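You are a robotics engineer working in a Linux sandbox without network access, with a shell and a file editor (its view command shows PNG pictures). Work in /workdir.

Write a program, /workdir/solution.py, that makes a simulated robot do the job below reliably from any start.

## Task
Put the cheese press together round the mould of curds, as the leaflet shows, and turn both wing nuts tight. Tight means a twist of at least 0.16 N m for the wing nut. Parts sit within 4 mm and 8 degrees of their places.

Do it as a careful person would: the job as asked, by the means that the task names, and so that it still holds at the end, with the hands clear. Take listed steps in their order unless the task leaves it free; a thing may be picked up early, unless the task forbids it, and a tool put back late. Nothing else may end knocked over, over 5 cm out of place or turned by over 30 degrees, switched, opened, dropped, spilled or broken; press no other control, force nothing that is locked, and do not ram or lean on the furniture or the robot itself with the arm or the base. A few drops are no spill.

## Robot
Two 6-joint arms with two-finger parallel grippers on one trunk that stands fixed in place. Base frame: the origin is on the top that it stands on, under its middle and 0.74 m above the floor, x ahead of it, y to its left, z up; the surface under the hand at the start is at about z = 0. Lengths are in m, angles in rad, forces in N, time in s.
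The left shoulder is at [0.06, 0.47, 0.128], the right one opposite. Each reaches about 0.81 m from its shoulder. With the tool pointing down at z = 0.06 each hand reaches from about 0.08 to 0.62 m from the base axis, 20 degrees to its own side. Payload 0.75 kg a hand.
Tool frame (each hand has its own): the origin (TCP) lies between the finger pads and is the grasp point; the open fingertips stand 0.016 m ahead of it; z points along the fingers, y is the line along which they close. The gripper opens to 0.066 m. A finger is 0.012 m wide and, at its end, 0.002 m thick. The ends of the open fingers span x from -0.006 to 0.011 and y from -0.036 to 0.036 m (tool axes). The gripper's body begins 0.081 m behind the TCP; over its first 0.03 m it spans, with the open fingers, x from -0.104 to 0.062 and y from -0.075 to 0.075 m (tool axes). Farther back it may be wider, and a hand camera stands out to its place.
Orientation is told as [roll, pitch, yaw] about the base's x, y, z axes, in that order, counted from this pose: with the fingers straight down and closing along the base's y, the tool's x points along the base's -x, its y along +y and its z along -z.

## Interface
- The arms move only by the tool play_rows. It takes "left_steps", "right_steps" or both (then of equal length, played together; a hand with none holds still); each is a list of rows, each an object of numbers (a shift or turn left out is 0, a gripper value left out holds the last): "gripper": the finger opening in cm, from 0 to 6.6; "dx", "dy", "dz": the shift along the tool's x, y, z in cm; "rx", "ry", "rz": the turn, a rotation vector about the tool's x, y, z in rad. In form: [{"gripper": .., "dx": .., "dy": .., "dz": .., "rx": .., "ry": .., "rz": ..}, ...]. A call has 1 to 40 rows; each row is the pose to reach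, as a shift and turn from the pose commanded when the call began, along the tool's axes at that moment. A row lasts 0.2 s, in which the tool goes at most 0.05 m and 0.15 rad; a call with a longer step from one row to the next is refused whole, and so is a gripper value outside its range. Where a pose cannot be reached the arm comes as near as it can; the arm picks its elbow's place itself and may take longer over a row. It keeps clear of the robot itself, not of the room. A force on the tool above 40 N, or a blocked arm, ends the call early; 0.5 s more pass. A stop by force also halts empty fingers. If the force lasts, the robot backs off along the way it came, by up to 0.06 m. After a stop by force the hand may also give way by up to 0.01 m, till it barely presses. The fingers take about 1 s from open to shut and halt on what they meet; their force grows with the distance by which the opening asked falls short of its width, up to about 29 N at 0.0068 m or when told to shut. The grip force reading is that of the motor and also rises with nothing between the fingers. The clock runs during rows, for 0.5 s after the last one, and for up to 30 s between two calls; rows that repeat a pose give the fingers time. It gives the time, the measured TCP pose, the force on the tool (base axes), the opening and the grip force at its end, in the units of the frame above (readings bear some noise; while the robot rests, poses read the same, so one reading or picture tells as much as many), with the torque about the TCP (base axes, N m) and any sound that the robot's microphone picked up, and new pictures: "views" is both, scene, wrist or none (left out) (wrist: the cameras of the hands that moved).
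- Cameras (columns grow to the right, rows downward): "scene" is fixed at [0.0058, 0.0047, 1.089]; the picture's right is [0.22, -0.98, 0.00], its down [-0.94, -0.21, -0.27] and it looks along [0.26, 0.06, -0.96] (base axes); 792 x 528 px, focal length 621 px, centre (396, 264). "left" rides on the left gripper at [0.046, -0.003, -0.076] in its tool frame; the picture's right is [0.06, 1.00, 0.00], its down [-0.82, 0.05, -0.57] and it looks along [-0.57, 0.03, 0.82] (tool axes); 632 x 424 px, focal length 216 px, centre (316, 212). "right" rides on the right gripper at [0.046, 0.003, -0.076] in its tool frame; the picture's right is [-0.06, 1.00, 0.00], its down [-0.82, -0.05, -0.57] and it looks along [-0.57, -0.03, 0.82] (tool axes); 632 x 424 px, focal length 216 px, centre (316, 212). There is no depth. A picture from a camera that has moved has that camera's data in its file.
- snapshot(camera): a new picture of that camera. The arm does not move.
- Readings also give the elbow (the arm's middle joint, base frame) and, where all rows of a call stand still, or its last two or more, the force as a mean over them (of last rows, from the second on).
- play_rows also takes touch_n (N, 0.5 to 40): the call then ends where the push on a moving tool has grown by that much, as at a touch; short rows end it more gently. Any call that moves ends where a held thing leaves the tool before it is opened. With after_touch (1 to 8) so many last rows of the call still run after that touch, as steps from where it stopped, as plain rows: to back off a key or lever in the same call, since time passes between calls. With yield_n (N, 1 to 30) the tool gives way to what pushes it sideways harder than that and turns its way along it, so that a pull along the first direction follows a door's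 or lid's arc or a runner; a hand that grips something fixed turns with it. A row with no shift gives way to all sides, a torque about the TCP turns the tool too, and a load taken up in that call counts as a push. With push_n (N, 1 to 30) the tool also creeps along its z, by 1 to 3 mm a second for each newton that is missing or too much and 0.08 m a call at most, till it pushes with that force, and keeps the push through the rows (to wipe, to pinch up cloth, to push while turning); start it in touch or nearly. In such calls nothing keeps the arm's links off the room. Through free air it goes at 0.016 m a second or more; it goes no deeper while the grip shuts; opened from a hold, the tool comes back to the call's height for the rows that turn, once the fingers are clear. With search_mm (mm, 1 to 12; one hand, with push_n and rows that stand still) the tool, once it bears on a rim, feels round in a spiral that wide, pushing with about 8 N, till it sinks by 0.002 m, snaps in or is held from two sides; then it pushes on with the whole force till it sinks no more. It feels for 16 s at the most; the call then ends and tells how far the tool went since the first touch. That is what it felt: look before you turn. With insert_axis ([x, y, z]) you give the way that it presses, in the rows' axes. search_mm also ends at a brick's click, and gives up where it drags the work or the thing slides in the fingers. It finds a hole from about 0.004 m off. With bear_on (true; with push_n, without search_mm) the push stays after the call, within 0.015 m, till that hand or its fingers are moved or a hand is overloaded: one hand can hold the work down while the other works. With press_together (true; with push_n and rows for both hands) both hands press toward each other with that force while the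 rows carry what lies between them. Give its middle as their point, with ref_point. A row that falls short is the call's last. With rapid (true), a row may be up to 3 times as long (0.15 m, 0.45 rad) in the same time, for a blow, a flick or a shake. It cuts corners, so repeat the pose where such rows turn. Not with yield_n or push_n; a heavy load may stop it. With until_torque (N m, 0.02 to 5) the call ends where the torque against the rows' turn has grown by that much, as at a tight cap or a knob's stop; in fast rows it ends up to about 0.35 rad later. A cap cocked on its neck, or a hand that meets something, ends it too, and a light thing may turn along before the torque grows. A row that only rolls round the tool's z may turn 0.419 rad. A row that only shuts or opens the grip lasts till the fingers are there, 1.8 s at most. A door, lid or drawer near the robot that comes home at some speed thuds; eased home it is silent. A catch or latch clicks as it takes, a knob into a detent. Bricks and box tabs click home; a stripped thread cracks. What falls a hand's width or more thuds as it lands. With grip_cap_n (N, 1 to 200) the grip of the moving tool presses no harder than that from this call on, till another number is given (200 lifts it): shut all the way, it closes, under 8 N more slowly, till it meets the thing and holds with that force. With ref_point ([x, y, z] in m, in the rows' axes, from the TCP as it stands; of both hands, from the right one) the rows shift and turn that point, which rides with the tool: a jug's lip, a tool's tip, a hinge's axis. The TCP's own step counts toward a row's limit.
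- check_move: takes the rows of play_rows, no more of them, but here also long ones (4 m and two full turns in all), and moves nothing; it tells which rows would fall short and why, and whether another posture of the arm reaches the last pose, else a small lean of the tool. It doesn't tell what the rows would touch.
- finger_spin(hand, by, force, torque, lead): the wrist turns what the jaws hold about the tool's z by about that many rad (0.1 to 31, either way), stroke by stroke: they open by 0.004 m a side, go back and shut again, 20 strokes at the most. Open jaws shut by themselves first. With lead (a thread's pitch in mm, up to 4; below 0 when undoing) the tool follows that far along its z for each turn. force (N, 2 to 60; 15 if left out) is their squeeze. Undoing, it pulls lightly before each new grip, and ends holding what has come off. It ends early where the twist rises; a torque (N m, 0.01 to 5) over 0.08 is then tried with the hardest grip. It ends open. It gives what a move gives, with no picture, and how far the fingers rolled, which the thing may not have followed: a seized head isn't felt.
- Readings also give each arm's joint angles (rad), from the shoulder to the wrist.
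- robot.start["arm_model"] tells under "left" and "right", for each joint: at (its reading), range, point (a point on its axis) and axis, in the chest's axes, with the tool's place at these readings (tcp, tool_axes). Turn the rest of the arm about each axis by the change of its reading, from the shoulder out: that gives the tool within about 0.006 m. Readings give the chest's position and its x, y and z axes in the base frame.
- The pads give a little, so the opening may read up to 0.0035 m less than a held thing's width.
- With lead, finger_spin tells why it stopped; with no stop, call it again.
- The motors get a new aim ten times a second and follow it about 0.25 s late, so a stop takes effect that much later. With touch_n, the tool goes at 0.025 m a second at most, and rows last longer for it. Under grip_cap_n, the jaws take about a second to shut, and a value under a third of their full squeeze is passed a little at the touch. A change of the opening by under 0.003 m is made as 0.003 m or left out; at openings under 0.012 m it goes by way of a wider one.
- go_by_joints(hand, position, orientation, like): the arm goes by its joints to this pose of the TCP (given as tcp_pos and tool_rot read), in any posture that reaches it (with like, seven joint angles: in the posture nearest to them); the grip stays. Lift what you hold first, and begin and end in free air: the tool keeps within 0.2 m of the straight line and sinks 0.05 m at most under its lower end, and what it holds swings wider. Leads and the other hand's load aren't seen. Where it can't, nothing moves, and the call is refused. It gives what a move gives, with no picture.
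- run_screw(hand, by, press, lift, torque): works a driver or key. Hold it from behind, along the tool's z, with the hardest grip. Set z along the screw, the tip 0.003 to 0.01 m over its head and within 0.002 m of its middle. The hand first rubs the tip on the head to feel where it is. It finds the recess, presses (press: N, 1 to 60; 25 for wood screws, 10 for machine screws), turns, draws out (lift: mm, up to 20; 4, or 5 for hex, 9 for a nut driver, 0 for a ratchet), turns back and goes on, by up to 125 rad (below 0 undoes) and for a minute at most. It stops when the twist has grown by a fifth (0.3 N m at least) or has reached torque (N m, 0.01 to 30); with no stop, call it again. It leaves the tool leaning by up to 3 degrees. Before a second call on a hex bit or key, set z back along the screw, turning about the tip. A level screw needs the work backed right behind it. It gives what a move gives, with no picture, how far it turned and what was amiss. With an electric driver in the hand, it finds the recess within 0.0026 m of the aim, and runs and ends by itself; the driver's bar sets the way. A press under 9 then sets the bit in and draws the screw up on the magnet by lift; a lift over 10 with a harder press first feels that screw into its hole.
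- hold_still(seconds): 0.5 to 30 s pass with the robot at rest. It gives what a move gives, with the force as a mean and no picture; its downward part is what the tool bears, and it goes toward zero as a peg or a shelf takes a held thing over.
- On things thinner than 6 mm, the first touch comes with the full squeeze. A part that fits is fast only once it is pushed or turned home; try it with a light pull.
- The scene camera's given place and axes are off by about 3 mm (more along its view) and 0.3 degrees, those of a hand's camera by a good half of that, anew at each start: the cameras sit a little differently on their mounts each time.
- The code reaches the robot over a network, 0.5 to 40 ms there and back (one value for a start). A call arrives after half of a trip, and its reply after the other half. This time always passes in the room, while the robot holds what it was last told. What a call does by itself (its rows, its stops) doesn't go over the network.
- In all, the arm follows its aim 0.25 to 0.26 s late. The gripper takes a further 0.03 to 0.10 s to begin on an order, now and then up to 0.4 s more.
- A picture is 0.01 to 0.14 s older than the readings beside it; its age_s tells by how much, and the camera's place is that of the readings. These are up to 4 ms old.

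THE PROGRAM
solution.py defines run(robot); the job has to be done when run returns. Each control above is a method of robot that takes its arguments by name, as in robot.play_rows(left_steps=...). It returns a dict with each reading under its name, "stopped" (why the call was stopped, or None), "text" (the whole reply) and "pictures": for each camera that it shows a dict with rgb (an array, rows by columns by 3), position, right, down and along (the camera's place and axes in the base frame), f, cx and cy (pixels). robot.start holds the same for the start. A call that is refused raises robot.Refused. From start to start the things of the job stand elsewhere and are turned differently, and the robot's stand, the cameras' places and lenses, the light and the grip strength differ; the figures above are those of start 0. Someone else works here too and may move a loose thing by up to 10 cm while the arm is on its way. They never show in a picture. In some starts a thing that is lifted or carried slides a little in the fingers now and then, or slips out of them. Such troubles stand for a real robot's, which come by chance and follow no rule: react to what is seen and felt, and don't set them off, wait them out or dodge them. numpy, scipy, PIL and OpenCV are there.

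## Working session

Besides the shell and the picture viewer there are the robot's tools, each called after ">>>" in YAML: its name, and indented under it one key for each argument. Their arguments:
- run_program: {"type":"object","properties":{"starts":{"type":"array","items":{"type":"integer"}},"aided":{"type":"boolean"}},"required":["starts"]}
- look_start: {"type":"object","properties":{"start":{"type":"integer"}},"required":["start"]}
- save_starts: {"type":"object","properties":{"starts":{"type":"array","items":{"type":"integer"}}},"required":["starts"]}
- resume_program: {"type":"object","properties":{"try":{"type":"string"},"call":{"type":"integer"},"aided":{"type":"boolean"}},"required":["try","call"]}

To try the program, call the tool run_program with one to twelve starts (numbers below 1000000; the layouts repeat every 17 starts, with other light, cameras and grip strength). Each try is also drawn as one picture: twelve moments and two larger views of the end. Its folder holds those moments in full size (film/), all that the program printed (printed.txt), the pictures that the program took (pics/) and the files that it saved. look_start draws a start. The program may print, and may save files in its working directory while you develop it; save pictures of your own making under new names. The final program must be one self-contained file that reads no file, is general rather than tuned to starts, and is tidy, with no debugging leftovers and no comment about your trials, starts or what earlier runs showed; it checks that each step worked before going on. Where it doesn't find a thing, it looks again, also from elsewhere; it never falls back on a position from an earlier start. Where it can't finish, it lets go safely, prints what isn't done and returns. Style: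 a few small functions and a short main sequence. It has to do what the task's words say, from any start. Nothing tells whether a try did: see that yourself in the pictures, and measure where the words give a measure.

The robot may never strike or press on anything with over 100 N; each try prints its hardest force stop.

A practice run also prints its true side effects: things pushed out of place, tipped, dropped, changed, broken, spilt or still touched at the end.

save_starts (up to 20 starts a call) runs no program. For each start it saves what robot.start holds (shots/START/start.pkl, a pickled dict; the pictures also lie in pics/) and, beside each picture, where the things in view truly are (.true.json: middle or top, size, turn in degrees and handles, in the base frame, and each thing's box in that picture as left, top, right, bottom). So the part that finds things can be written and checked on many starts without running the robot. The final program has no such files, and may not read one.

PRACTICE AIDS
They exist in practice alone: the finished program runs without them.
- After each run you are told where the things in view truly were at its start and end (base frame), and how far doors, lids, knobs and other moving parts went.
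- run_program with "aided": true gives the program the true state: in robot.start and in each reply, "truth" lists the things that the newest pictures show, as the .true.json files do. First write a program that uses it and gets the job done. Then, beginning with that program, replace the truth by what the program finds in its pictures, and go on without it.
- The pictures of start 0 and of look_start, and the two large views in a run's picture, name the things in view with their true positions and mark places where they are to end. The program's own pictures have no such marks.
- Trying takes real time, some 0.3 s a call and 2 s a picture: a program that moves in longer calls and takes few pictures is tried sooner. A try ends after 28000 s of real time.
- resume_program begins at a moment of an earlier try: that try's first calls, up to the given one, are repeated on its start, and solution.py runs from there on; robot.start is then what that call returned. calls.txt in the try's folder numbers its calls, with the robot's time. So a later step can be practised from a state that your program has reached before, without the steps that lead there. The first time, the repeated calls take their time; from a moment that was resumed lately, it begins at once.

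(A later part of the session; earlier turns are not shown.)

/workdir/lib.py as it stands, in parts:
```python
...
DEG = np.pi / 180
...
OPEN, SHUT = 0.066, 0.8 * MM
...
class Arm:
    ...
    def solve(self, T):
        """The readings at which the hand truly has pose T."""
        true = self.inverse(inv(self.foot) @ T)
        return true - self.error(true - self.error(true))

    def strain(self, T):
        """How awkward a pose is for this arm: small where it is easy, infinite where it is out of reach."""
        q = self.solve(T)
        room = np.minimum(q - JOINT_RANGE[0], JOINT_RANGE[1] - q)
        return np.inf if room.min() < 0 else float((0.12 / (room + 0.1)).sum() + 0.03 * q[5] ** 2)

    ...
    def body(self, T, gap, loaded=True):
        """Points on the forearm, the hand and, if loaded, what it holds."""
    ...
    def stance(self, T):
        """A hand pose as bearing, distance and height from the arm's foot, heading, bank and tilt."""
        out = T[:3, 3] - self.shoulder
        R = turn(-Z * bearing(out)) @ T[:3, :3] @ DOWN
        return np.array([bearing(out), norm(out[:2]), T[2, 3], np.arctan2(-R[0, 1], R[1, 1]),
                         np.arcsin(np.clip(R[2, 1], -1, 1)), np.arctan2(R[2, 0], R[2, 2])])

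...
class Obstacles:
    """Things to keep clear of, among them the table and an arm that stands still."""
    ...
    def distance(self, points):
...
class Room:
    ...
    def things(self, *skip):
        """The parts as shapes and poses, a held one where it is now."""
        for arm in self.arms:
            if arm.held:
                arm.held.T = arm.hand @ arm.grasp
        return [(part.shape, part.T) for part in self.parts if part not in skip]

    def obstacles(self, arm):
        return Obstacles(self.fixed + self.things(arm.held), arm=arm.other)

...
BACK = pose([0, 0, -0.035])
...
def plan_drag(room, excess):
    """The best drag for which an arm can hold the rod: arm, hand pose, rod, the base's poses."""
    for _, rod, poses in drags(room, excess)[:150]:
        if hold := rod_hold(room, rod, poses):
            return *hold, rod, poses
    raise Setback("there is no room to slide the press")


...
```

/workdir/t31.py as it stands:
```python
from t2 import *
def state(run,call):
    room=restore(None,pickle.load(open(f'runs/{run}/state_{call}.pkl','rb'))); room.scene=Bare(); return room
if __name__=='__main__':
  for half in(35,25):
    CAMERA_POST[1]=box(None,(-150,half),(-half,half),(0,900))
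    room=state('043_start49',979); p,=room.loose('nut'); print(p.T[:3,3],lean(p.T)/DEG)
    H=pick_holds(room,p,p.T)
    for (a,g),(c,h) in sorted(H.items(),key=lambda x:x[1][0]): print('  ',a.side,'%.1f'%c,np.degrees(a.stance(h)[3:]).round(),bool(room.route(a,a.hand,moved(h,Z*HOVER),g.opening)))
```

View /workdir/runs/051_start57/film.png

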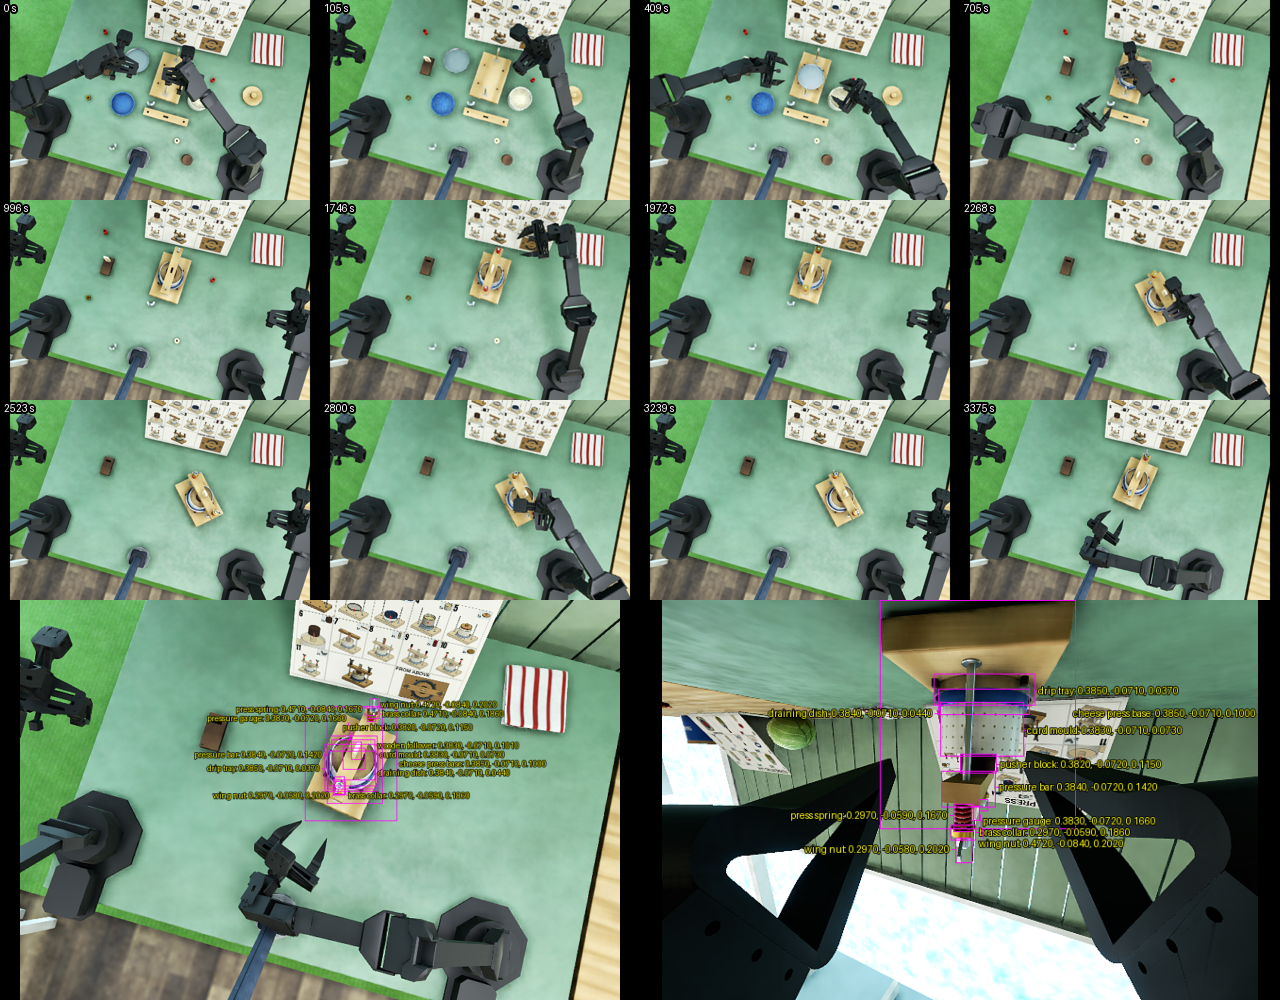

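```bash
cd /workdir && cat t2.py | head -60; sed -n 1,105p src/b_shapes.py
```

```text
from solution import *
import solution
from lay import things
import sys
from multiprocessing import Pool
solution.Arm.accepts=lambda *a: True
class Fake:
    def __init__(s,start): s.start=start
def room_of(s):
    room=Room(Fake(pickle.load(open(f'shots/{s}/start.pkl','rb')))); tr=things(s)+things(s+17)
    for t in tr:
        if t['name'] in NAMES and not any(p.kind==NAMES[t['name']] and norm(p.T[:2,3]-t['centre'][:2])<.03 for p in room.parts):
            T=truth_pose(t); n=NAMES[t['name']]
            if n=='nut': T=T@LYING
            room.parts.append(Part(n,T))
            if n=='gauge': room.fixed.append((HOLDER,T))
    add_leaflet(room,dict(truth=[t for t in tr if t['name']=='leaflet'][:1]))
    room.base=[p for p in room.parts if p.kind=='base'][0]; room.base.seat=np.eye(4); room.home=room.base.T
    for a in room.arms: a.q=a.solve(a.posed(PARKED))
    return room
class Bare:
    def likeness(s,c): return np.ones((10,10),np.float32)
    def project(s,p): return np.zeros((len(p),2)),0
def job(s):
    room=room_of(s); out=[]; t0=time.time(); room.scene=Bare()
    solution.find=lambda room,kind: room.loose(kind); solution.look_round=lambda r:0; solution.checkpoint=lambda *a:0
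    solution.note_plan=lambda part,c,d: out.append('%s:%s%.0f>%.0f/%.0f%s'%(part.kind[:3],c.arm.side[0],c.arm.stance(c.start)[5]/DEG,c.arm.stance(c.end)[5]/DEG,c.cost,'' if d else 'RELAY'))
    def pick(room,part,c): c.arm.h=part
    def insert(room,c,step): c.arm.h.seat=step.seat; room.move_base(room.base.T)
    def set_down(room,arm,T): arm.h.T=T
    solution.pick,solution.put_in,solution.set_down,solution.check_seat=pick,insert,set_down,lambda *a:0
    def slide(ex,NEAR_ENOUGH):
      for _ in range(5):
        if ex(room,room.base.T)<NEAR_ENOUGH: return
        arm,hand,rod,poses=plan_drag(room,ex)
        r=room.route(arm,arm.posed(PARKED),hand@BACK,.03); room.move_base(poses[-1]); r2=room.route(arm,moved(hand,apply(poses[-1],rod)-apply(poses[0],rod))@BACK,arm.posed(PARKED),OPEN)
        out.append('DRAG %s %.3f>%.3f %dcm%s'%(arm.side[0],ex(room,poses[0]),ex(room,poses[-1]),len(poses)-1,'' if r and r2 else ' NOROUTE'))
    try:
        for steps in STEPS[:-1]:
            if ALL: fit_parts(room,steps)
            else:
                for st,p in zip(steps,room.loose(steps[0].kind)): p.seat=st.seat
                room.move_base(room.base.T)
        slide(out_of_reach,.02); fit_parts(room,STEPS[-1]); slide(out_of_place,.037)
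    except Setback as e: out.append('FAIL %r'%e)
    return '%d %s | %.0fs'%(s,' '.join(out),time.time()-t0)
ALL='all' in sys.argv
if __name__=='__main__':
    for r in Pool(2).imap(job,[int(a) for a in sys.argv[1:] if a!='all'] or range(17)): print(r,flush=True)
# ---------------------------------------------------------------- the parts (lengths in mm)

# Colours as log(red / green) and log(blue / green) relative to the table, with their spreads.
COLOURS = {
    "table": (0.0, 0.0, 0.09, 0.08), "wood": (0.42, -0.18, 0.13, 0.16),
    "dark wood": (0.56, -0.14, 0.17, 0.22), "tin": (0.12, 0.22, 0.16, 0.10),
    "blue": (-0.35, 0.65, 0.45, 0.35), "white": (0.27, 0.10, 0.11, 0.13),
    "cream": (0.31, -0.02, 0.10, 0.13), "red": (1.40, 0.08, 0.55, 0.30),
    "brass": (0.36, -0.75, 0.20, 0.42), "steel": (0.20, 0.20, 0.16, 0.12),
}


FACE, HOLE = 1, -1


class Solid:
    """A convex piece of a part.  A flat one, a FACE or a HOLE, shows its outline but hides nothing."""

    def __init__(self, corners, colour=None, flat=0):
        self.corners = np.array(corners, float) * MM
        self.colour, self.flat = colour, flat
        if not flat:
            self.planes = np.unique(ConvexHull(self.corners).equations.round(7), axis=0)


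def ring(radius, z, at=(0, 0)):
    a = np.linspace(0, 2 * np.pi, 48 if radius > 20 else 24, endpoint=False)
    return np.c_[at[0] + radius * np.cos(a), at[1] + radius * np.sin(a), z + 0 * a]


def drum(colour, *levels, at=(0, 0)):
    """A round solid through the given (radius, height) levels."""
    return Solid(np.vstack([ring(r, z, at) for r, z in levels]), colour)


def box(colour, xs, ys, zs, flat=0):
    return Solid(list(itertools.product(xs, ys, zs)), colour, flat)


def mouth(colour, radius, z, at=(0, 0)):
    return Solid(ring(radius, z, at), colour, HOLE)


def face(colour, radius, z):
    return Solid(ring(radius, z), colour, FACE)


def finger(side, back, gap=0.0):
    """The last part of one finger, from its tip to that far behind the tool's origin."""
    corners = [(PAD_X + x * (8.1 - 0.235 * z + 0.0016 * z * z), side * (gap / 2 + y), z)
               for x in (-1, 1) for z in (16, 2, -back) for y in (max(0, 2 - z) / 10, 8.3 - 0.42 * z)]
    return Solid(corners, "black")


def wing(side):
    corners = [(7, 2.4), (11.6, 2.4), (20.1, 14), (18.5, 22), (12.6, 22), (7, 11)]
    return Solid([(side * x, y, z) for x, z in corners for y in (-1.5, 1.5)], "steel")


def skin(shape, spacing):
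    """Points spread over a shape's surface."""
    points = []
    for solid in shape:
        for a, b, c in [] if solid.flat else solid.corners[ConvexHull(solid.corners).simplices]:
            steps = np.linspace(0, 1, int(2 * max(norm(a - b), norm(b - c), norm(c - a)) / spacing) + 2)
            points += [a + u * (b - a) + v * (c - a) for u in steps for v in steps if u + v < 1.001]
    points = np.array(points)
    points = points[np.argsort(-norm(points - points.mean(0), axis=1))]
    return points[np.unique(np.round(points / spacing), axis=0, return_index=True)[1]]


PAD_X = 2.9
FINGERS = {side: [finger(side, 58), box("black", (-26, 32), (0, side * 42), (-80, -52))] for side in (1, -1)}
HAND_SHAPE = [box("black", (-38, 36), (-77, 77), (-105, -75)), box("black", (-38, 30), (-46, 46), (-225, -105)),
              box("black", (-108, -38), (-26, 26), (-138, -93)), box("black", (30, 62), (-13, 13), (-102, -72))]
FINGER_SKIN, HAND_SKIN = skin(FINGERS[1], 0.008), skin(HAND_SHAPE, 0.013)

ROD_X, ROD_TOP = 88 * MM, 199.2 * MM
ROD = [drum(None, (3.75, z0), (3.75, z1)) for z0, z1 in ((31, 75), (75, 120), (120, 160))] + \
      [drum("steel", (3.7, 160), (3.7, 198.5), (3, 199.2)), drum("steel", (8.5, 29.6), (8.5, 31))]
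BASE = [box(None, (-111.5, 111.5), (-71.7, 71.7), (4.9, 29.6)), box("wood", (-111.5, 111.5), (-71.7, 71.7), (29.6,), FACE)] + \
       [Solid(solid.corners / MM + X * x, solid.colour) for solid in ROD for x in (-88, 88)] + \
       [drum("dark wood", (3.45, 29.6), (3.45, 38.1), at=(x, y)) for x in (-47.35, 47.35) for y in (-47.35, 47.35)]
SHAPES = {
    "base": BASE,
    "tray": [drum(None, (61.5, 0), (63, 13)), face("tin", 63, 13), mouth("tin", 59.8, 13)],
    "dish": [drum("blue", (56.2, 0), (56.5, 22)), face("blue", 56.5, 22), mouth("blue", 52.4, 22)],
    "mould": [drum("white", (52, 0), (52, 70)), face("white", 52, 70), mouth("white", 49, 70)],
    "follower": [drum("wood", (47.9, 0), (47.9, 11.8)), face("wood", 47.9, 11.8),
                 drum("wood", (13, 11.8), (13, 29.6)), face("wood", 13, 29.6)],
    "block": [drum("dark wood", (24, 0), (24, 32), (22, 34)), face("dark wood", 24, 32)],
    "bar": [box("wood", (-108, 108), (-18, 18), (0, 20)), box("wood", (-108, 108), (-18, 18), (20,), FACE),
            box("wood", (-12.7, 12.7), (-4.7, 4.7), (20,), HOLE), *(mouth("wood", 4.7, 20, (x, 0)) for x in (88, -88))],
    "gauge": [box("cream", (-12, 12), (-4.1, 4.1), (0, 68))],
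    "spring": [drum("red", (9.45, 0), (9.45, 30)), mouth("red", 4.85, 30)],
    "collar": [drum(None, (12.25, 0), (12.25, 7.8)), face("brass", 12.25, 7.8), mouth("brass", 4.65, 7.8)],
    "nut": [drum("steel", (7.7, 0), (7.7, 10.8)), face(None, 7.7, 10.8), mouth(None, 3.7, 10.4), wing(1), wing(-1)],
}
STACK = ("tray", "dish", "mould", "follower", "block")
ROUND = (*STACK, "spring", "collar")
FRAME = ("base", "bar", "gauge", "spring", "collar")
HOLDER = [box("dark wood", (-23, 23), (-69, 17), (-2, 11))]
ARM_FOOT = [drum(None, (r, 0), (r, z)) for r, z in ((112, 30), (100, 90), (70, 200))]
CAMERA_POST = [drum(None, (52, 0), (52, 60)), box(None, (-150, 35), (-35, 35), (0, 900))]
LEAFLET = [box(None, (z / 2 - 30, 195), (-212, 212), (0, z)) for z in (60, 110, 160, 210, 268)]
```

```bash
cd /workdir && cat > t41.py <<'E'
from t31 import *
for call in (2016,2031,2036,2041,2046,2050,2078):
    room=state('051_start57',call); a=room.arms[1]
    s=a.stance(a.hand)
    print(call,np.r_[s[0]/DEG,s[1:3],s[3:]/DEG].round(2),'q',a.q.round(2),'strain',a.strain(a.hand),
      'post %.3f'%Obstacles(room.fixed[:1],table=False).distance(a.body(a.hand,OPEN)),'parts %.3f'%Obstacles(room.things(),table=False).distance(a.body(a.hand,OPEN)), 'table %.3f'%a.body(a.hand,OPEN)[:,2].min())
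room=state('051_start51',2733)
arm,hand,rod,poses=plan_drag(room,out_of_place)
for H in(hand,hand@BACK):
    s=arm.stance(H);print(np.r_[s[0]/DEG,s[1:3],s[3:]/DEG].round(2),arm.solve(H).round(2),'post %.3f'%Obstacles(room.fixed[:1],table=False).distance(arm.body(H,OPEN)),'parts %.3f'%Obstacles(room.things(),table=False).distance(arm.body(H,OPEN)),'all %.3f'%room.obstacles(arm).distance(arm.body(H,OPEN)))
E
python t41.py
```

```text
2016 [43.77  0.47  0.24 -6.82 -0.05 -0.36] q [ 0.77  0.44  0.93 -0.01  1.79  0.19] strain 0.7828569736196263 post 0.040 parts 0.024 table 0.222
2031 [ 63.05   0.47   0.07 -82.05  -0.57  68.6 ] q [ 1.49  0.72  1.49 -1.14  1.54  2.3 ] strain 0.9572303657529077 post 0.016 parts 0.023 table 0.035
2036 [ 66.45   0.47   0.09 -85.69  -1.32  68.54] q [ 1.55  0.71  1.43 -1.1   1.62  2.24] strain 0.9665460732241731 post 0.000 parts 0.040 table 0.055
2041 [ 69.41   0.47   0.1  -88.97  -3.14  69.07] q [ 1.6   0.72  1.38 -1.08  1.7   2.2 ] strain 0.9931056918050174 post 0.000 parts 0.040 table 0.065
2046 [ 72.42   0.47   0.11 -92.19  -4.65  69.08] q [ 1.64  0.73  1.3  -1.06  1.77  2.14] strain 1.0317668235387953 post 0.000 parts 0.040 table 0.080
2050 [ 73.33   0.46   0.12 -93.18  -5.04  69.29] q [ 1.65  0.73  1.29 -1.06  1.8   2.12] strain 1.0477016329362103 post 0.000 parts 0.040 table 0.084
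2078 [ 73.44   0.46   0.12 -93.31  -5.13  69.33] q [ 1.65  0.73  1.28 -1.06  1.8   2.12] strain 1.0501576882506196 post 0.000 parts 0.040 table 0.085
[ 67.12   0.58   0.06 -60.4    0.    60.  ] [ 1.44  0.76  1.32 -1.11  1.15  1.95] post 0.040 parts 0.012 all 0.012
[ 69.8    0.56   0.07 -63.07   0.    60.  ] [ 1.5   0.71  1.35 -1.09  1.21  1.95] post 0.012 parts 0.029 all 0.012
```

```bash
cd /workdir && for d in runs/0{3,4,5}*_start*; do if grep -q "left the tool" $d/printed.txt 2>/dev/null; then echo "== $d"; if [ -f $d/all.txt ]; then grep -E '^## |left the tool' $d/all.txt | grep -B1 'left the tool' | cut -c1-150; else grep 'left the tool' $d/printed.txt | cut -c1-100; fi; tail -1 $d/printed.txt | cut -c1-100; fi; done; ls -d runs/0{3,4,5}*_start* | wc -l
```

```text
== runs/033_start1
## nut right cost 3.5 pick [-39.   0. -38.] put [-49.   0.  52.] 
SETBACK call 1449 log 119: the right arm was stopped in row 1 (right hand): the held thing left the tool; the commanded pose is now the measured one
## nut left cost 5.5 pick [149.  -0. -12.] put [-40.   0.  78.] 
SETBACK call 1556 log 127: the left arm was stopped in row 4 (left hand): the held thing left the tool; the commanded pose is now the measured one
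GAVE UP too many setbacks
== runs/033_start13
## nut left cost 9.4 pick [9. 0. 0.] put [32. -0.  0.] RELAY
SETBACK call 891 log 98: the left arm was stopped in row 1 (left hand): the held thing left the tool; the commanded pose is now the measured one
## nut left cost 3.9 pick [-43.  -0. -38.] put [-45.   0.  52.] 
SETBACK call 984 log 108: the left arm was stopped in row 1 (left hand): the held thing left the tool; the commanded pose is now the measured one
GAVE UP too many setbacks
== runs/034_start13
## nut left cost 9.1 pick [-11.  -0.  45.] put [ 98.  -0. -45.] RELAY
SETBACK call 1167 log 175: the left arm was stopped in row 1 (left hand): the held thing left the tool; the commanded pose is now the measured one
Setback: the left arm was stopped in row 1 (left hand): the held thing left the tool; the commanded 
== runs/037_start11
## block right cost 3.1 pick [34.  0. 12.] put [19.  0. 12.] 
SETBACK call 378 log 65: the right arm was stopped in row 1 (right hand): the held thing left the tool; the commanded pose is now the measured one
TypeError: can't multiply sequence by non-int of type 'numpy.bool'
== runs/038_start7
## tray left cost 2.4 pick [-29.   4.  12.] put [-25.   4.  12.] 
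SETBACK call 119 log 31: the left arm was stopped in row 5 (left hand): the held thing left the tool; the commanded pose is now the measured one
--
## nut right cost 9.2 pick [ -8.  -0. -42.] put [56. 27. 48.] RELAY
SETBACK call 939 log 123: the right arm was stopped in row 5 (right hand): the held thing left the tool; the commanded pose is now the measured one
done
== runs/043_start42
## follower right cost 2.5 pick [-1.  0.  0.] put [-22.   0.   0.] 
SETBACK call 276 log 51: the right arm was stopped in row 4 (right hand): the held thing left the tool; the commanded pose is now the measured one
NOT DONE start the wing nuts
== runs/043_start48
## block right cost 2.7 pick [-4.  0. 12.] put [-21.   0.  12.] 
SETBACK call 412 log 67: the right arm was stopped in row 8 (right hand): the held thing left the tool; the commanded pose is now the measured one
done
== runs/048_start53
Setback: the right arm was stopped in row 6 (right hand): the held thing left the tool; the commande
Setback: the right arm was stopped in row 5 (right hand): the held thing left the tool; the commande
Not done: fit the block, fit the bar, fit the gauge, fit the springs, fit the collars, start the win
== runs/048_start63
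Setback: the right arm was stopped in row 4 (right hand): the held thing left the tool; the commande
The press is put together and both wing nuts are tight.
== runs/051_start56
## block right cost 3.6 pick [84.  0. 42.] put [-66.   0.  42.] 
SETBACK call 419 log 68: the right arm was stopped in row 4 (right hand): the held thing left the tool; the commanded pose is now the measured one
--
## bar left cost 3.5 pick [10.  0. 12.] put [-24.   0.  12.] 
SETBACK call 508 log 80: the left arm was stopped in row 4 (left hand): the held thing left the tool; the commanded pose is now the measured one
NOT DONE fit the gauge
== runs/051_start58
## block right cost 18.0 pick [-92.   0. -42.] put [-56.  -0.  48.] RELAY
SETBACK call 457 log 73: the right arm was stopped in row 4 (right hand): the held thing left the tool; the commanded pose is now the measured one
NOT DONE fit the block
85
```

```bash
cd /workdir && grep -v '^\.' runs/051_start57/all.txt | sed -n '/^## spring/,/^## collar/p' | cut -c1-200 | head -80
```

```text
## spring left cost 2.6 pick [-52.   0.  32.] put [ 0.  0. 32.] 
[85] 3 views bas 0.88/0.86/851 tra 0.85/0.84/373 dis 0.71/0.67/210 mou 0.82/0.71/381 fol 0.00/0.00/0 blo 0.77/0.56/59 bar 0.88/0.86/781 gau 0.93/0.89/130 spr 0.53/0.38/157 moved [ 0.24  0.11  0.18 -1.
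   believed [ 88.3  -1.7 207.3  -1.3  -1.6   0.1] true [ 90.5  -6.3 213.  244.  -14. ]
   peck [0. 0.] left 41.4
   peck [1.8 0. ] left 41.4
   peck [0.9  1.56] left 41.4
   peck [-0.9   1.56] left 41.7
   peck [-1.8  0. ] left 41.6
   peck [-0.9  -1.56] left 41.4
   peck [ 0.9  -1.56] left 41.4
[87] 3 views bas 0.88/0.83/656 tra 0.76/0.62/269 dis 0.57/0.48/143 mou 0.80/0.70/317 fol 0.00/0.00/0 blo 0.71/0.38/44 bar 0.90/0.82/663 gau 0.88/0.82/102 spr 0.45/0.37/153 moved [ 0.73 -1.03 -0.88  1.
   believed [ 88.    0.5 207.9   2.    1.9  -0.1] true [ 91.3  -4.2 214.  245.  -14. ]
   peck [0. 0.] left 40.4
   peck [1.8 0. ] left 40.5
   peck [0.9  1.56] left 40.8
   peck [-0.9   1.56] left 40.6
   peck [-1.8  0. ] left 41.0
   peck [-0.9  -1.56] left 40.8
   peck [ 0.9  -1.56] left 40.2
[89] 3 views bas 0.82/0.78/759 tra 0.76/0.69/207 dis 0.63/0.59/130 mou 0.85/0.80/315 fol 0.00/0.00/0 blo 0.62/0.31/54 bar 0.90/0.86/794 gau 0.91/0.83/125 spr 0.38/0.33/167 moved [-0.08  0.1   0.12  0.
[91] 3 views bas 0.80/0.76/716 tra 0.77/0.71/320 dis 0.60/0.51/170 mou 0.81/0.70/314 fol 0.00/0.00/0 blo 0.66/0.51/46 bar 0.83/0.78/730 gau 0.87/0.77/91 spr 0.45/0.37/160 moved [-0.21  0.72  1.14 -2.0
   believed [ 88.6  -1.8 207.9  -1.1  -1.9   0.2] true [ 90.5  -7.3 213.  245.  -14. ]
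   peck [0. 0.] left 41.7
   peck [1.8 0. ] left 41.5
   peck [0.9  1.56] left 41.8
   peck [-0.9   1.56] left 41.7
   peck [-1.8  0. ] left 41.5
   peck [-0.9  -1.56] left 41.5
   peck [ 0.9  -1.56] left 41.6
SETBACK call 838 log 92: the spring does not go in
== setback call 838 cpu 172
## spring left cost 2.9 pick [-47.   0.  22.] put [ 0.  0. 22.] 
[99] 3 views bas 0.88/0.82/675 tra 0.66/0.58/209 dis 0.72/0.62/138 mou 0.75/0.61/328 fol 0.00/0.00/0 blo 0.66/0.36/36 bar 0.89/0.83/680 gau 0.86/0.80/124 spr 0.48/0.44/155 moved [-0.25  1.48  1.31 -1.
   believed [ 88.8  -1.5 208.4   0.8  -1.4  -0.2] true [ 89.3  -3.3 208.  238.  -17. ]
   peck [0. 0.] left -1.8
[100] 2 views bas 0.87/0.85/430 tra 0.79/0.63/196 dis 0.73/0.61/126 mou 0.78/0.67/270 fol 0.00/0.00/0 blo 0.67/0.54/40 bar 0.88/0.86/412 gau 0.81/0.73/56 spr 0.66/0.48/97 moved [ 0.85 -0.63  0.44 -0.8
   believed [ 87.1   0.6 152.4   0.4  -0.8  -0.4] true [ 87.1   0.6 152.  182.  -16. ]
== spring call 922 cpu 185
## spring right cost 3.2 pick [73.  0. 32.] put [-2.  0. 32.] 
   believed [-89.3   3.6 209.7  -2.5  -1.6 -59.9] true [-90.2   2.3 209.  239.  -82. ]
   peck [0. 0.] left -1.7
   believed [-87.8   0.2 151.8  -0.1   0.3 -60. ] true [-88.1  -0.6 152.  182.  -84. ]
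== spring call 984 cpu 198
== fit_parts call 984 cpu 198
[110] near collar [ 122. -150.] lean 0 score 0.30 off 1
## collar left cost 2.9 pick [-107.    0.   32.] put [ 0.  0. 32.] 
```

```bash
cd /workdir && cat show.py; grep -n -A14 -m1 '^## spring' runs/051_start57/all.txt | cut -c1-260; cat src/c_sight.py
```

```text
from dbg import *
import sys
def view_of(e):
    v=View(dict(f=e['f'],cx=e['centre'][0]+.5,cy=e['centre'][1]+.5,rgb=cv2.imdecode(e['image'],1)),e['camera'],table=e['table'])
    v.front=[([Solid(c/MM,col,h) for c,col,h in sh],T) for sh,T in e['front']]
    return v
def load(run): return pickle.load(open(sorted(glob.glob(f'runs/{run}/log.pkl') or glob.glob(f'runs/{run}*/log.pkl'))[0],'rb'))
def draw(v,things,others,z=1,box=None):
    box=box or (0,0,*v.size); im=np.array(crop(v.image.astype(np.uint8),box,z))
    for i,(s,T) in enumerate(things):
        col=(255,0,255) if i==len(things)-1 else [(255,255,0),(0,255,255),(255,128,0)][i%3]
        for u in Outline(v,s,T,others+things[:i]+things[i+1:]).pixels:
            x,y=np.round((u+.5-box[:2])*z-.5).astype(int); cv2.circle(im,(int(x),int(y)),1 if z>1.5 else 0,col,-1)
    return im
def grid(ims,cols,name='v/s.png'):
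    h=max(i.shape[0] for i in ims); w=max(i.shape[1] for i in ims)
    ims=[cv2.copyMakeBorder(i,0,h-i.shape[0],0,w-i.shape[1],cv2.BORDER_CONSTANT) for i in ims]
    while len(ims)%cols: ims.append(0*ims[0])
    cv2.imwrite(name,np.vstack([np.hstack(ims[i:i+cols]) for i in range(0,len(ims),cols)])[...,::-1])
if __name__=='__main__':
    # show.py run cols 12 13z80 ...   (zN: crop of N px half-size round the last fit)
    L=load(sys.argv[1]); ims=[]
    for a in sys.argv[3:]:
        i,_,half=a.partition('z'); i,_,only=i.partition('.'); e=L[int(i)]
        for j,ve in enumerate(e['views']):
            if only and str(j) not in only: continue
            v=view_of(ve); things=[(SHAPES[k],T) for k,G,T in e['fits']]; oth=[(SHAPES[k],T) for k,T in e['others']]
            if half:
                h=int(half); c=v.project(apply(things[-1][1],np.vstack([s.corners for s in things[-1][0]]).mean(0)))[0].clip(h,v.size-h).astype(int)
                im=draw(v,things,oth,210/h,(c[0]-h,c[1]-h,c[0]+h,c[1]+h))
            else: im=draw(v,things,oth)
            cv2.putText(im,'%s.%d %s'%(i,j,e['fits'][-1][0]),(4,16),0,.55,(255,255,0),2); ims.append(im)
    grid(ims,int(sys.argv[2]))
411:## spring left cost 2.6 pick [-52.   0.  32.] put [ 0.  0. 32.] 
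412-.[82] pick spring: moved [-0.94 -0.83  0.28  0.91 -0.2  21.56] sup 0.96/0.95 n 81
413-.[83] pick spring: moved [ 0.06  0.76  0.73  0.98 -0.29 21.7 ] sup 0.96/0.92 n 85
414-.   settle 1 [-0.03  0.2   0.12]
415-.   sink [  0.48  -1.38 -13.41] pressed 1.8 [ 0.4 -0.5  3.9]
416-.   sink [ 2.09 -1.59 -7.38] pressed 1.8 [-5.4  0.9  2.4]
417-.   sink [ 0.1   0.06 -4.68] pressed 1.8 [-7.3  1.5  2.5]
418-.   sink [-0.55  0.   -2.92] pressed 1.8 [-0.5 -0.5  2.4]
419-.   sink [-0.32 -0.42  0.26] pressed 1.8 [ 0.9 -1.1  2.9]
420-.   settle 0 [-0.32 -0.42  0.26]
421-.at grasp [-0.32 -0.42  0.26 -0.1  -0.06 -0.09]
422-.gap 0.0174 0.019
423-.gap 0.0174 0.019
424-.[84] in hand spring: moved [ 2.96 -6.27 -3.76 -1.62 -1.98  0.7 ] sup 0.70/0.57 n 61
425-.   settle 3 [-0.81 -1.08  1.09]
# ---------------------------------------------------------------- pictures

def sample(image, pixels):
    pixels = pixels.astype(np.float32)
    return cv2.remap(image, pixels[..., 0], pixels[..., 1], cv2.INTER_LINEAR, borderMode=cv2.BORDER_REPLICATE)


def camera_pose(picture):
    axes = np.array([picture["right"], picture["down"], picture["along"]], float).T
    return pose(picture["position"], turn(cv2.Rodrigues(axes)[0]))


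class Camera:
    """The lens of a picture at pose T, and the things in front of it, posed relative to it."""

    def __init__(self, picture, T, front=()):
        self.T, self.front = T, [(shape, inv(T) @ P) for shape, P in front]
        self.f, self.centre = picture["f"], np.array([picture["cx"], picture["cy"]]) - 0.5
        self.size = np.array(np.shape(picture["rgb"])[1::-1])

    def project(self, points):
        local = apply(inv(self.T), points)
        depth = local[..., 2]
        return self.centre + self.f * local[..., :2] / np.maximum(depth, 1e-4)[..., None], depth

    def rays(self, pixels):
        """Directions through pixels, scaled to a depth of one."""
        flat = (np.asarray(pixels) - self.centre) / self.f
        return np.concatenate([flat, np.ones_like(flat[..., :1])], -1) @ self.T[:3, :3].T

    def shows(self, pixels, border=4):
        return ((pixels > border) & (pixels < self.size - 1 - border)).all(-1)

    def hiders(self, others):
        return [(shape, self.T @ P) for shape, P in self.front] + list(others)

    def cast(self, pixels, things):
        """The depth and colour of the first solid that each pixel's ray meets."""
        rays = self.rays(pixels)
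        depth, colour = np.full(len(rays), np.inf), np.full(len(rays), "table", object)
        for shape, T in things:
            eye, local = apply(inv(T), self.T[:3, 3]), rays @ T[:3, :3]
            for solid in shape:
                if solid.flat:
                    continue
                slope = local @ solid.planes[:, :3].T + 1e-12
                t = -(solid.planes[:, :3] @ eye + solid.planes[:, 3]) / slope
                enter, leave = np.where(slope < 0, t, 0).max(1), np.where(slope > 0, t, 9).min(1)
                hit = (enter < leave) & (enter < depth)
                depth[hit], colour[hit] = enter[hit], solid.colour
        return depth, colour


class View(Camera):
    """A picture with its colours taken relative to the table's."""

    def __init__(self, picture, T=None, front=(), table=None):
        super().__init__(picture, camera_pose(picture) if T is None else T, front)
        self.image = np.asarray(picture["rgb"], np.float32)
        smooth = cv2.GaussianBlur(self.image, (0, 0), 0.7)
        red, green, blue = cv2.split(np.log(smooth + 8))
        a, b, self.light = red - green, blue - green, smooth.max(2)
        if table is None:
            greenish = (a < -0.12) & (abs(b + 0.2) < 0.25) & (abs(self.light - 150) < 85)
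            table = np.median(a[greenish]), np.median(b[greenish])
        self.table, self.a, self.b = table, a - table[0], b - table[1]
        self.maps = {}

    def likeness(self, colour):
        """For each pixel, from 0 to 1, how well it matches a colour."""
        if colour not in self.maps:
            if colour is None:
                like = 0 * self.light
            elif colour == "black":
                like = np.clip((70 - self.light) / 25, 0, 1)
            else:
                a, b, wide_a, wide_b = COLOURS[colour]
                like = np.exp(-0.5 * (((self.a - a) / wide_a) ** 2 + ((self.b - b) / wide_b) ** 2) ** 2)
                like *= np.clip((self.light - 18) / 20, 0, 1)
            self.maps[colour] = like.astype(np.float32)
        return self.maps[colour]


class Outline:
    """The visible outline of a shape in a view: points on the shape, pixels, normals, colours."""

    def __init__(self, view, shape, T, others=(), spacing=3.0):
        pieces = [self.trace(view, solid, T, spacing) for solid in shape]
        pieces = [piece for piece in pieces if piece] or [(np.zeros((0, 3)), np.zeros((0, 2)), [], [])]
        points, normals, colours, flats = (np.concatenate(column) for column in zip(*pieces))
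        pixels, depth = view.project(apply(T, points))
        seen = view.shows(pixels)
        behind, beyond = view.cast(pixels + normals, [(shape, T)])
        seen &= (behind > depth - 2.5 * MM) & ((beyond != colours) | (behind > depth + 4 * MM) | (flats != 0))
        for offset in (-2, 3):
            seen &= view.cast(pixels + offset * normals, view.hiders(others))[0] > depth - 3 * MM
        self.points, self.pixels = points[seen], pixels[seen]
        self.colours = colours[seen]
        self.normals = normals[seen] * np.where(flats[seen] == HOLE, -1, 1)[:, None]

    @staticmethod
    def trace(view, solid, T, spacing):
        pixels, depth = view.project(apply(T, solid.corners))
        if depth.min() < 0.012:
            return None
        order = cv2.convexHull(pixels.astype(np.float32), returnPoints=False).ravel()
        order = np.r_[order, order[0]]
        sides = np.diff(pixels[order], axis=0)
        lengths = norm(sides, axis=1) + 1e-9
        n = int(np.clip(lengths.sum() / spacing, 6, 160))
        at = np.interp((np.arange(n) + 0.5) / n * lengths.sum(), np.r_[0, lengths.cumsum()], np.arange(len(order)))
        k, share = at.astype(int), at % 1
        a, b = order[k], order[k + 1]
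        share = (share * depth[a] / (share * depth[a] + (1 - share) * depth[b]))[:, None]
        normals = sides[k][:, ::-1] * [1, -1] / lengths[k, None]
        points = solid.corners[a] * (1 - share) + solid.corners[b] * share
        return points, normals, np.full(n, solid.colour, object), np.full(n, solid.flat)

    def along(self, view, pixels):
        """How well pixels (one row for each outline point) match that point's colour."""
        like = np.zeros(pixels.shape[:2], np.float32)
        for colour in set(self.colours):
            rows = self.colours == colour
            like[rows] = sample(view.likeness(colour), pixels[rows])
        return like

    def scan(self, view, reach):
        """Steps along each normal, the picture's slope there and, at its peaks, how much each looks like the edge."""
        steps = np.arange(-reach - 2.5, reach + 2.6, 0.5)
        line = self.pixels[:, None] + steps[:, None] * self.normals[:, None]
        side = self.normals[:, None, ::-1] * [1, -1]
        profile = sum(sample(view.image, line + k * side) for k in (-1, 0, 1)) / 3
        slope = norm(gaussian_filter1d(profile, 1.2, axis=1, order=1), axis=2)
        like = self.along(view, line)
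        inside, outside = np.roll(like, 4, 1), np.roll(like, -4, 1)
        trust = np.clip(0.2 + 0.2 * inside + inside - outside, 0.02, 1)
        shiny = np.isin(self.colours, [None, "steel"])
        trust[shiny] = 0.4 + 0.3 * trust[shiny] * (self.colours[shiny] == "steel")[:, None]
        trust *= np.clip(slope / 6, 0, 1)
        peak = (slope >= np.roll(slope, 1, 1)) & (slope > np.roll(slope, -1, 1)) & (abs(steps) <= reach)
        return steps, slope, peak * trust

    def edges(self, view, reach):
        """How far along each normal the picture's edge lies, and how much to trust it."""
        steps, slope, trust = self.scan(view, reach)
        best = (trust * slope ** 0.5 * np.exp(-0.5 * (steps / reach) ** 2)).argmax(1).clip(1, len(steps) - 2)
        rows = np.arange(len(best))
        before, at, after = (slope[rows, best + k] for k in (-1, 0, 1))
        fine = np.clip(0.5 * (before - after) / np.minimum(before - 2 * at + after, -1e-6), -1, 1)
        return steps[best] + fine / 2, trust[rows, best]

    def linearise(self, view, T):
        """How far the outline has shifted along its normals, and how that changes with the shape's and the camera's pose."""
        points = apply(T, self.points)
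        pixels, depth = view.project(points)
        flat = (pixels - view.centre) / view.f
        pull = np.c_[self.normals, -(self.normals * flat).sum(1)] * (view.f / depth)[:, None] @ view.T[:3, :3].T
        slopes = np.c_[pull, np.cross(points - T[:3, 3], pull), -pull, np.cross(pull, points - view.T[:3, 3])]
        return ((pixels - self.pixels) * self.normals).sum(1), slopes


class Fit:
    """A shape at a pose that may be off by spread (three shifts, three turns).

    Once refined, count is how many points of its outline were in view, support the share of them
    that lay on edges, weakest that share among the points that fix it in its weakest level direction,
    and information what the pictures alone say about the pose.
    """

    def __init__(self, shape, T, spread):
        self.shape, self.T, self.spread = shape, T, spread
        self.count, self.support, self.weakest, self.information = 0, 0.0, 0.0, np.zeros((6, 6))


def refine(views, fits, others=(), reaches=(2.5, 2, 1.5), shake=(1e-6,) * 6):
    """Moves the fits, and the cameras within shake, till all outlines lie on the pictures' edges."""
    items = [*fits, *views]
    guesses = [item.T for item in items]
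    prior = np.diag(1 / np.concatenate([fit.spread for fit in fits] + [shake] * len(views)) ** 2)
    slot = dict(zip(items, np.arange(len(prior)).reshape(-1, 6)))
    for reach in reaches:
        outlines = [(fit, view, Outline(view, fit.shape, fit.T, [*others, *((f.shape, f.T) for f in fits if f is not fit)]))
                    for fit in fits for view in views]
        outlines = [(fit, view, line, *line.edges(view, reach)) for fit, view, line in outlines if len(line.points) > 3]
        for _ in range(4):
            information, pull, hits = 0 * prior, np.zeros(len(prior)), {fit: [] for fit in fits}
            for fit, view, line, offsets, trust in outlines:
                shift, slopes = line.linearise(view, fit.T)
                miss, both = offsets - shift, np.r_[slot[fit], slot[view]]
                weight = trust / (1 + (miss / max(0.5, reach / 4)) ** 2) / 0.4 ** 2
                # A whole outline may show a little too wide or too narrow; that tells nothing of its distance.
                weighted = (slopes - weight @ slopes / (weight.sum() + 1 / 0.4 ** 2)) * weight[:, None]
                information[np.ix_(both, both)] += weighted.T @ slopes
                pull[both] += weighted.T @ miss
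                hits[fit].append(np.c_[(abs(miss) < 1) * np.clip(trust / 0.35, 0, 1), slopes[:, :2]])
            pull += prior @ np.concatenate([change(item.T, guess) for item, guess in zip(items, guesses)])
            for item, step in zip(items, np.linalg.solve(information + prior, pull).reshape(-1, 6)):
                item.T = moved(item.T, step[:3], step[3:])
    for fit in fits:
        hit, level = np.split(np.vstack(hits[fit] or [np.zeros((0, 3))]), [1], axis=1)
        level = abs(level / (norm(level, axis=1, keepdims=True) + 1e-9) @ ring(1, 0)[:12, :2].T) ** 4
        fit.count, fit.support = len(hit), hit.sum() / max(len(hit), 6)
        fit.weakest = ((hit * level).sum(0) / np.maximum(level.sum(0), 1)).min()
        fit.information = information[np.ix_(slot[fit], slot[fit])]
    return fits[0]


def best_shift(view, shape, T, reach, others=()):
    """The shift in the picture, up to reach pixels, that lays the outline best on its colours."""
    outline = Outline(view, shape, T, others, spacing=5)
    if len(outline.points) < 6:
        return np.zeros(2)
    steps = np.linspace(-reach, reach, 2 * min(int(reach), 22) + 1)
    shifts = np.array(list(itertools.product(steps, steps)))
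    band = 1.5 + steps[1] - steps[0]
    inside, outside = (outline.along(view, (outline.pixels + k * outline.normals)[:, None] + shifts)
                       for k in (-band, band))
    return shifts[((inside - outside).mean(0) - 0.03 * (norm(shifts, axis=1) / reach) ** 2).argmax()]


def search(views, fit, others=(), reach=9):
    """Moves a fit to where, among many poses within its spread, most of its outline meets edges."""
    lines = [(view, Outline(view, fit.shape, fit.T, others)) for view in views]
    lines = [(view, line) for view, line in lines if len(line.points) > 3]
    if not lines:
        return
    peaks = np.vstack([line.scan(view, reach)[2] for view, line in lines]) ** 0.5
    slopes = np.vstack([line.linearise(view, fit.T)[1][:, :6] for view, line in lines]) * fit.spread
    steps, rows = np.arange(peaks.shape[1]), np.arange(len(peaks))
    random, best = np.random.default_rng(0), np.zeros((1, 6))
    for blur in (4, 2.8, 2, 1.6, 1.3, 1, 0.8, 0.7, 0.6):
        worth = (peaks[:, None] * np.exp(-0.5 * ((steps[:, None] - steps) / 2 / min(blur, 1.6)) ** 2).astype(np.float32)).max(2)
        scatter = np.linalg.cholesky(inv(np.eye(6) + 3 * slopes.T @ slopes / len(rows) / blur ** 2))
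        tried = np.vstack([best, best[random.integers(len(best), size=1200)] + random.normal(size=(1200, 6)) @ scatter.T])
        at = np.clip(np.rint(2 * tried @ slopes.T + steps.mean()), 0, steps[-1]).astype(int)
        best = tried[np.argsort(0.002 * (tried ** 2).sum(1) - worth[rows, at].mean(1))[:int(40 * blur)]]
    fit.T = moved(fit.T, *np.split(best[0] * fit.spread, 2))


def locate(view, shape, T, spread, reach, others=(), slide=False):
    """Fits a shape whose place in the picture may be off by up to reach pixels; with slide it keeps its height."""
    while reach > 8:
        pixel, depth = view.project(T[:3, 3])
        eye, ray = view.T[:3, 3], view.rays(pixel + best_shift(view, shape, T, reach, others))
        T = pose(eye + ray * ((T[2, 3] - eye[2]) / ray[2] if slide else depth), T[:3, :3])
        reach /= 4
    fit = Fit(shape, T, spread)
    search([view], fit, others)
    return refine([view], [fit], others)
```

```bash
cd /workdir && python show.py 051_start57 4 84z60 85z60 86z60 87z60 98z60 99z60; grep -n 'in hand spring' runs/051_start57/all.txt
```

```text
424:.[84] in hand spring: moved [ 2.96 -6.27 -3.76 -1.62 -1.98  0.7 ] sup 0.70/0.57 n 61
489:.[86] in hand spring: moved [ 0.01 -0.62 -0.62  1.56 -0.53 -3.85] sup 0.68/0.62 n 61
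555:.[88] in hand spring: moved [-0.67  0.5   0.38  0.34  1.39  4.86] sup 0.69/0.62 n 61
563:.[90] in hand spring: moved [-0.55  0.93  0.74  0.55  0.11  2.45] sup 0.74/0.69 n 61
666:.[98] in hand spring: moved [-1.22  2.31 -2.26  1.64  0.71  2.41] sup 0.81/0.68 n 73
719:.[105] in hand spring: moved [-0.54 -0.41  0.11 -0.21  1.19 -2.78] sup 0.92/0.84 n 66
```

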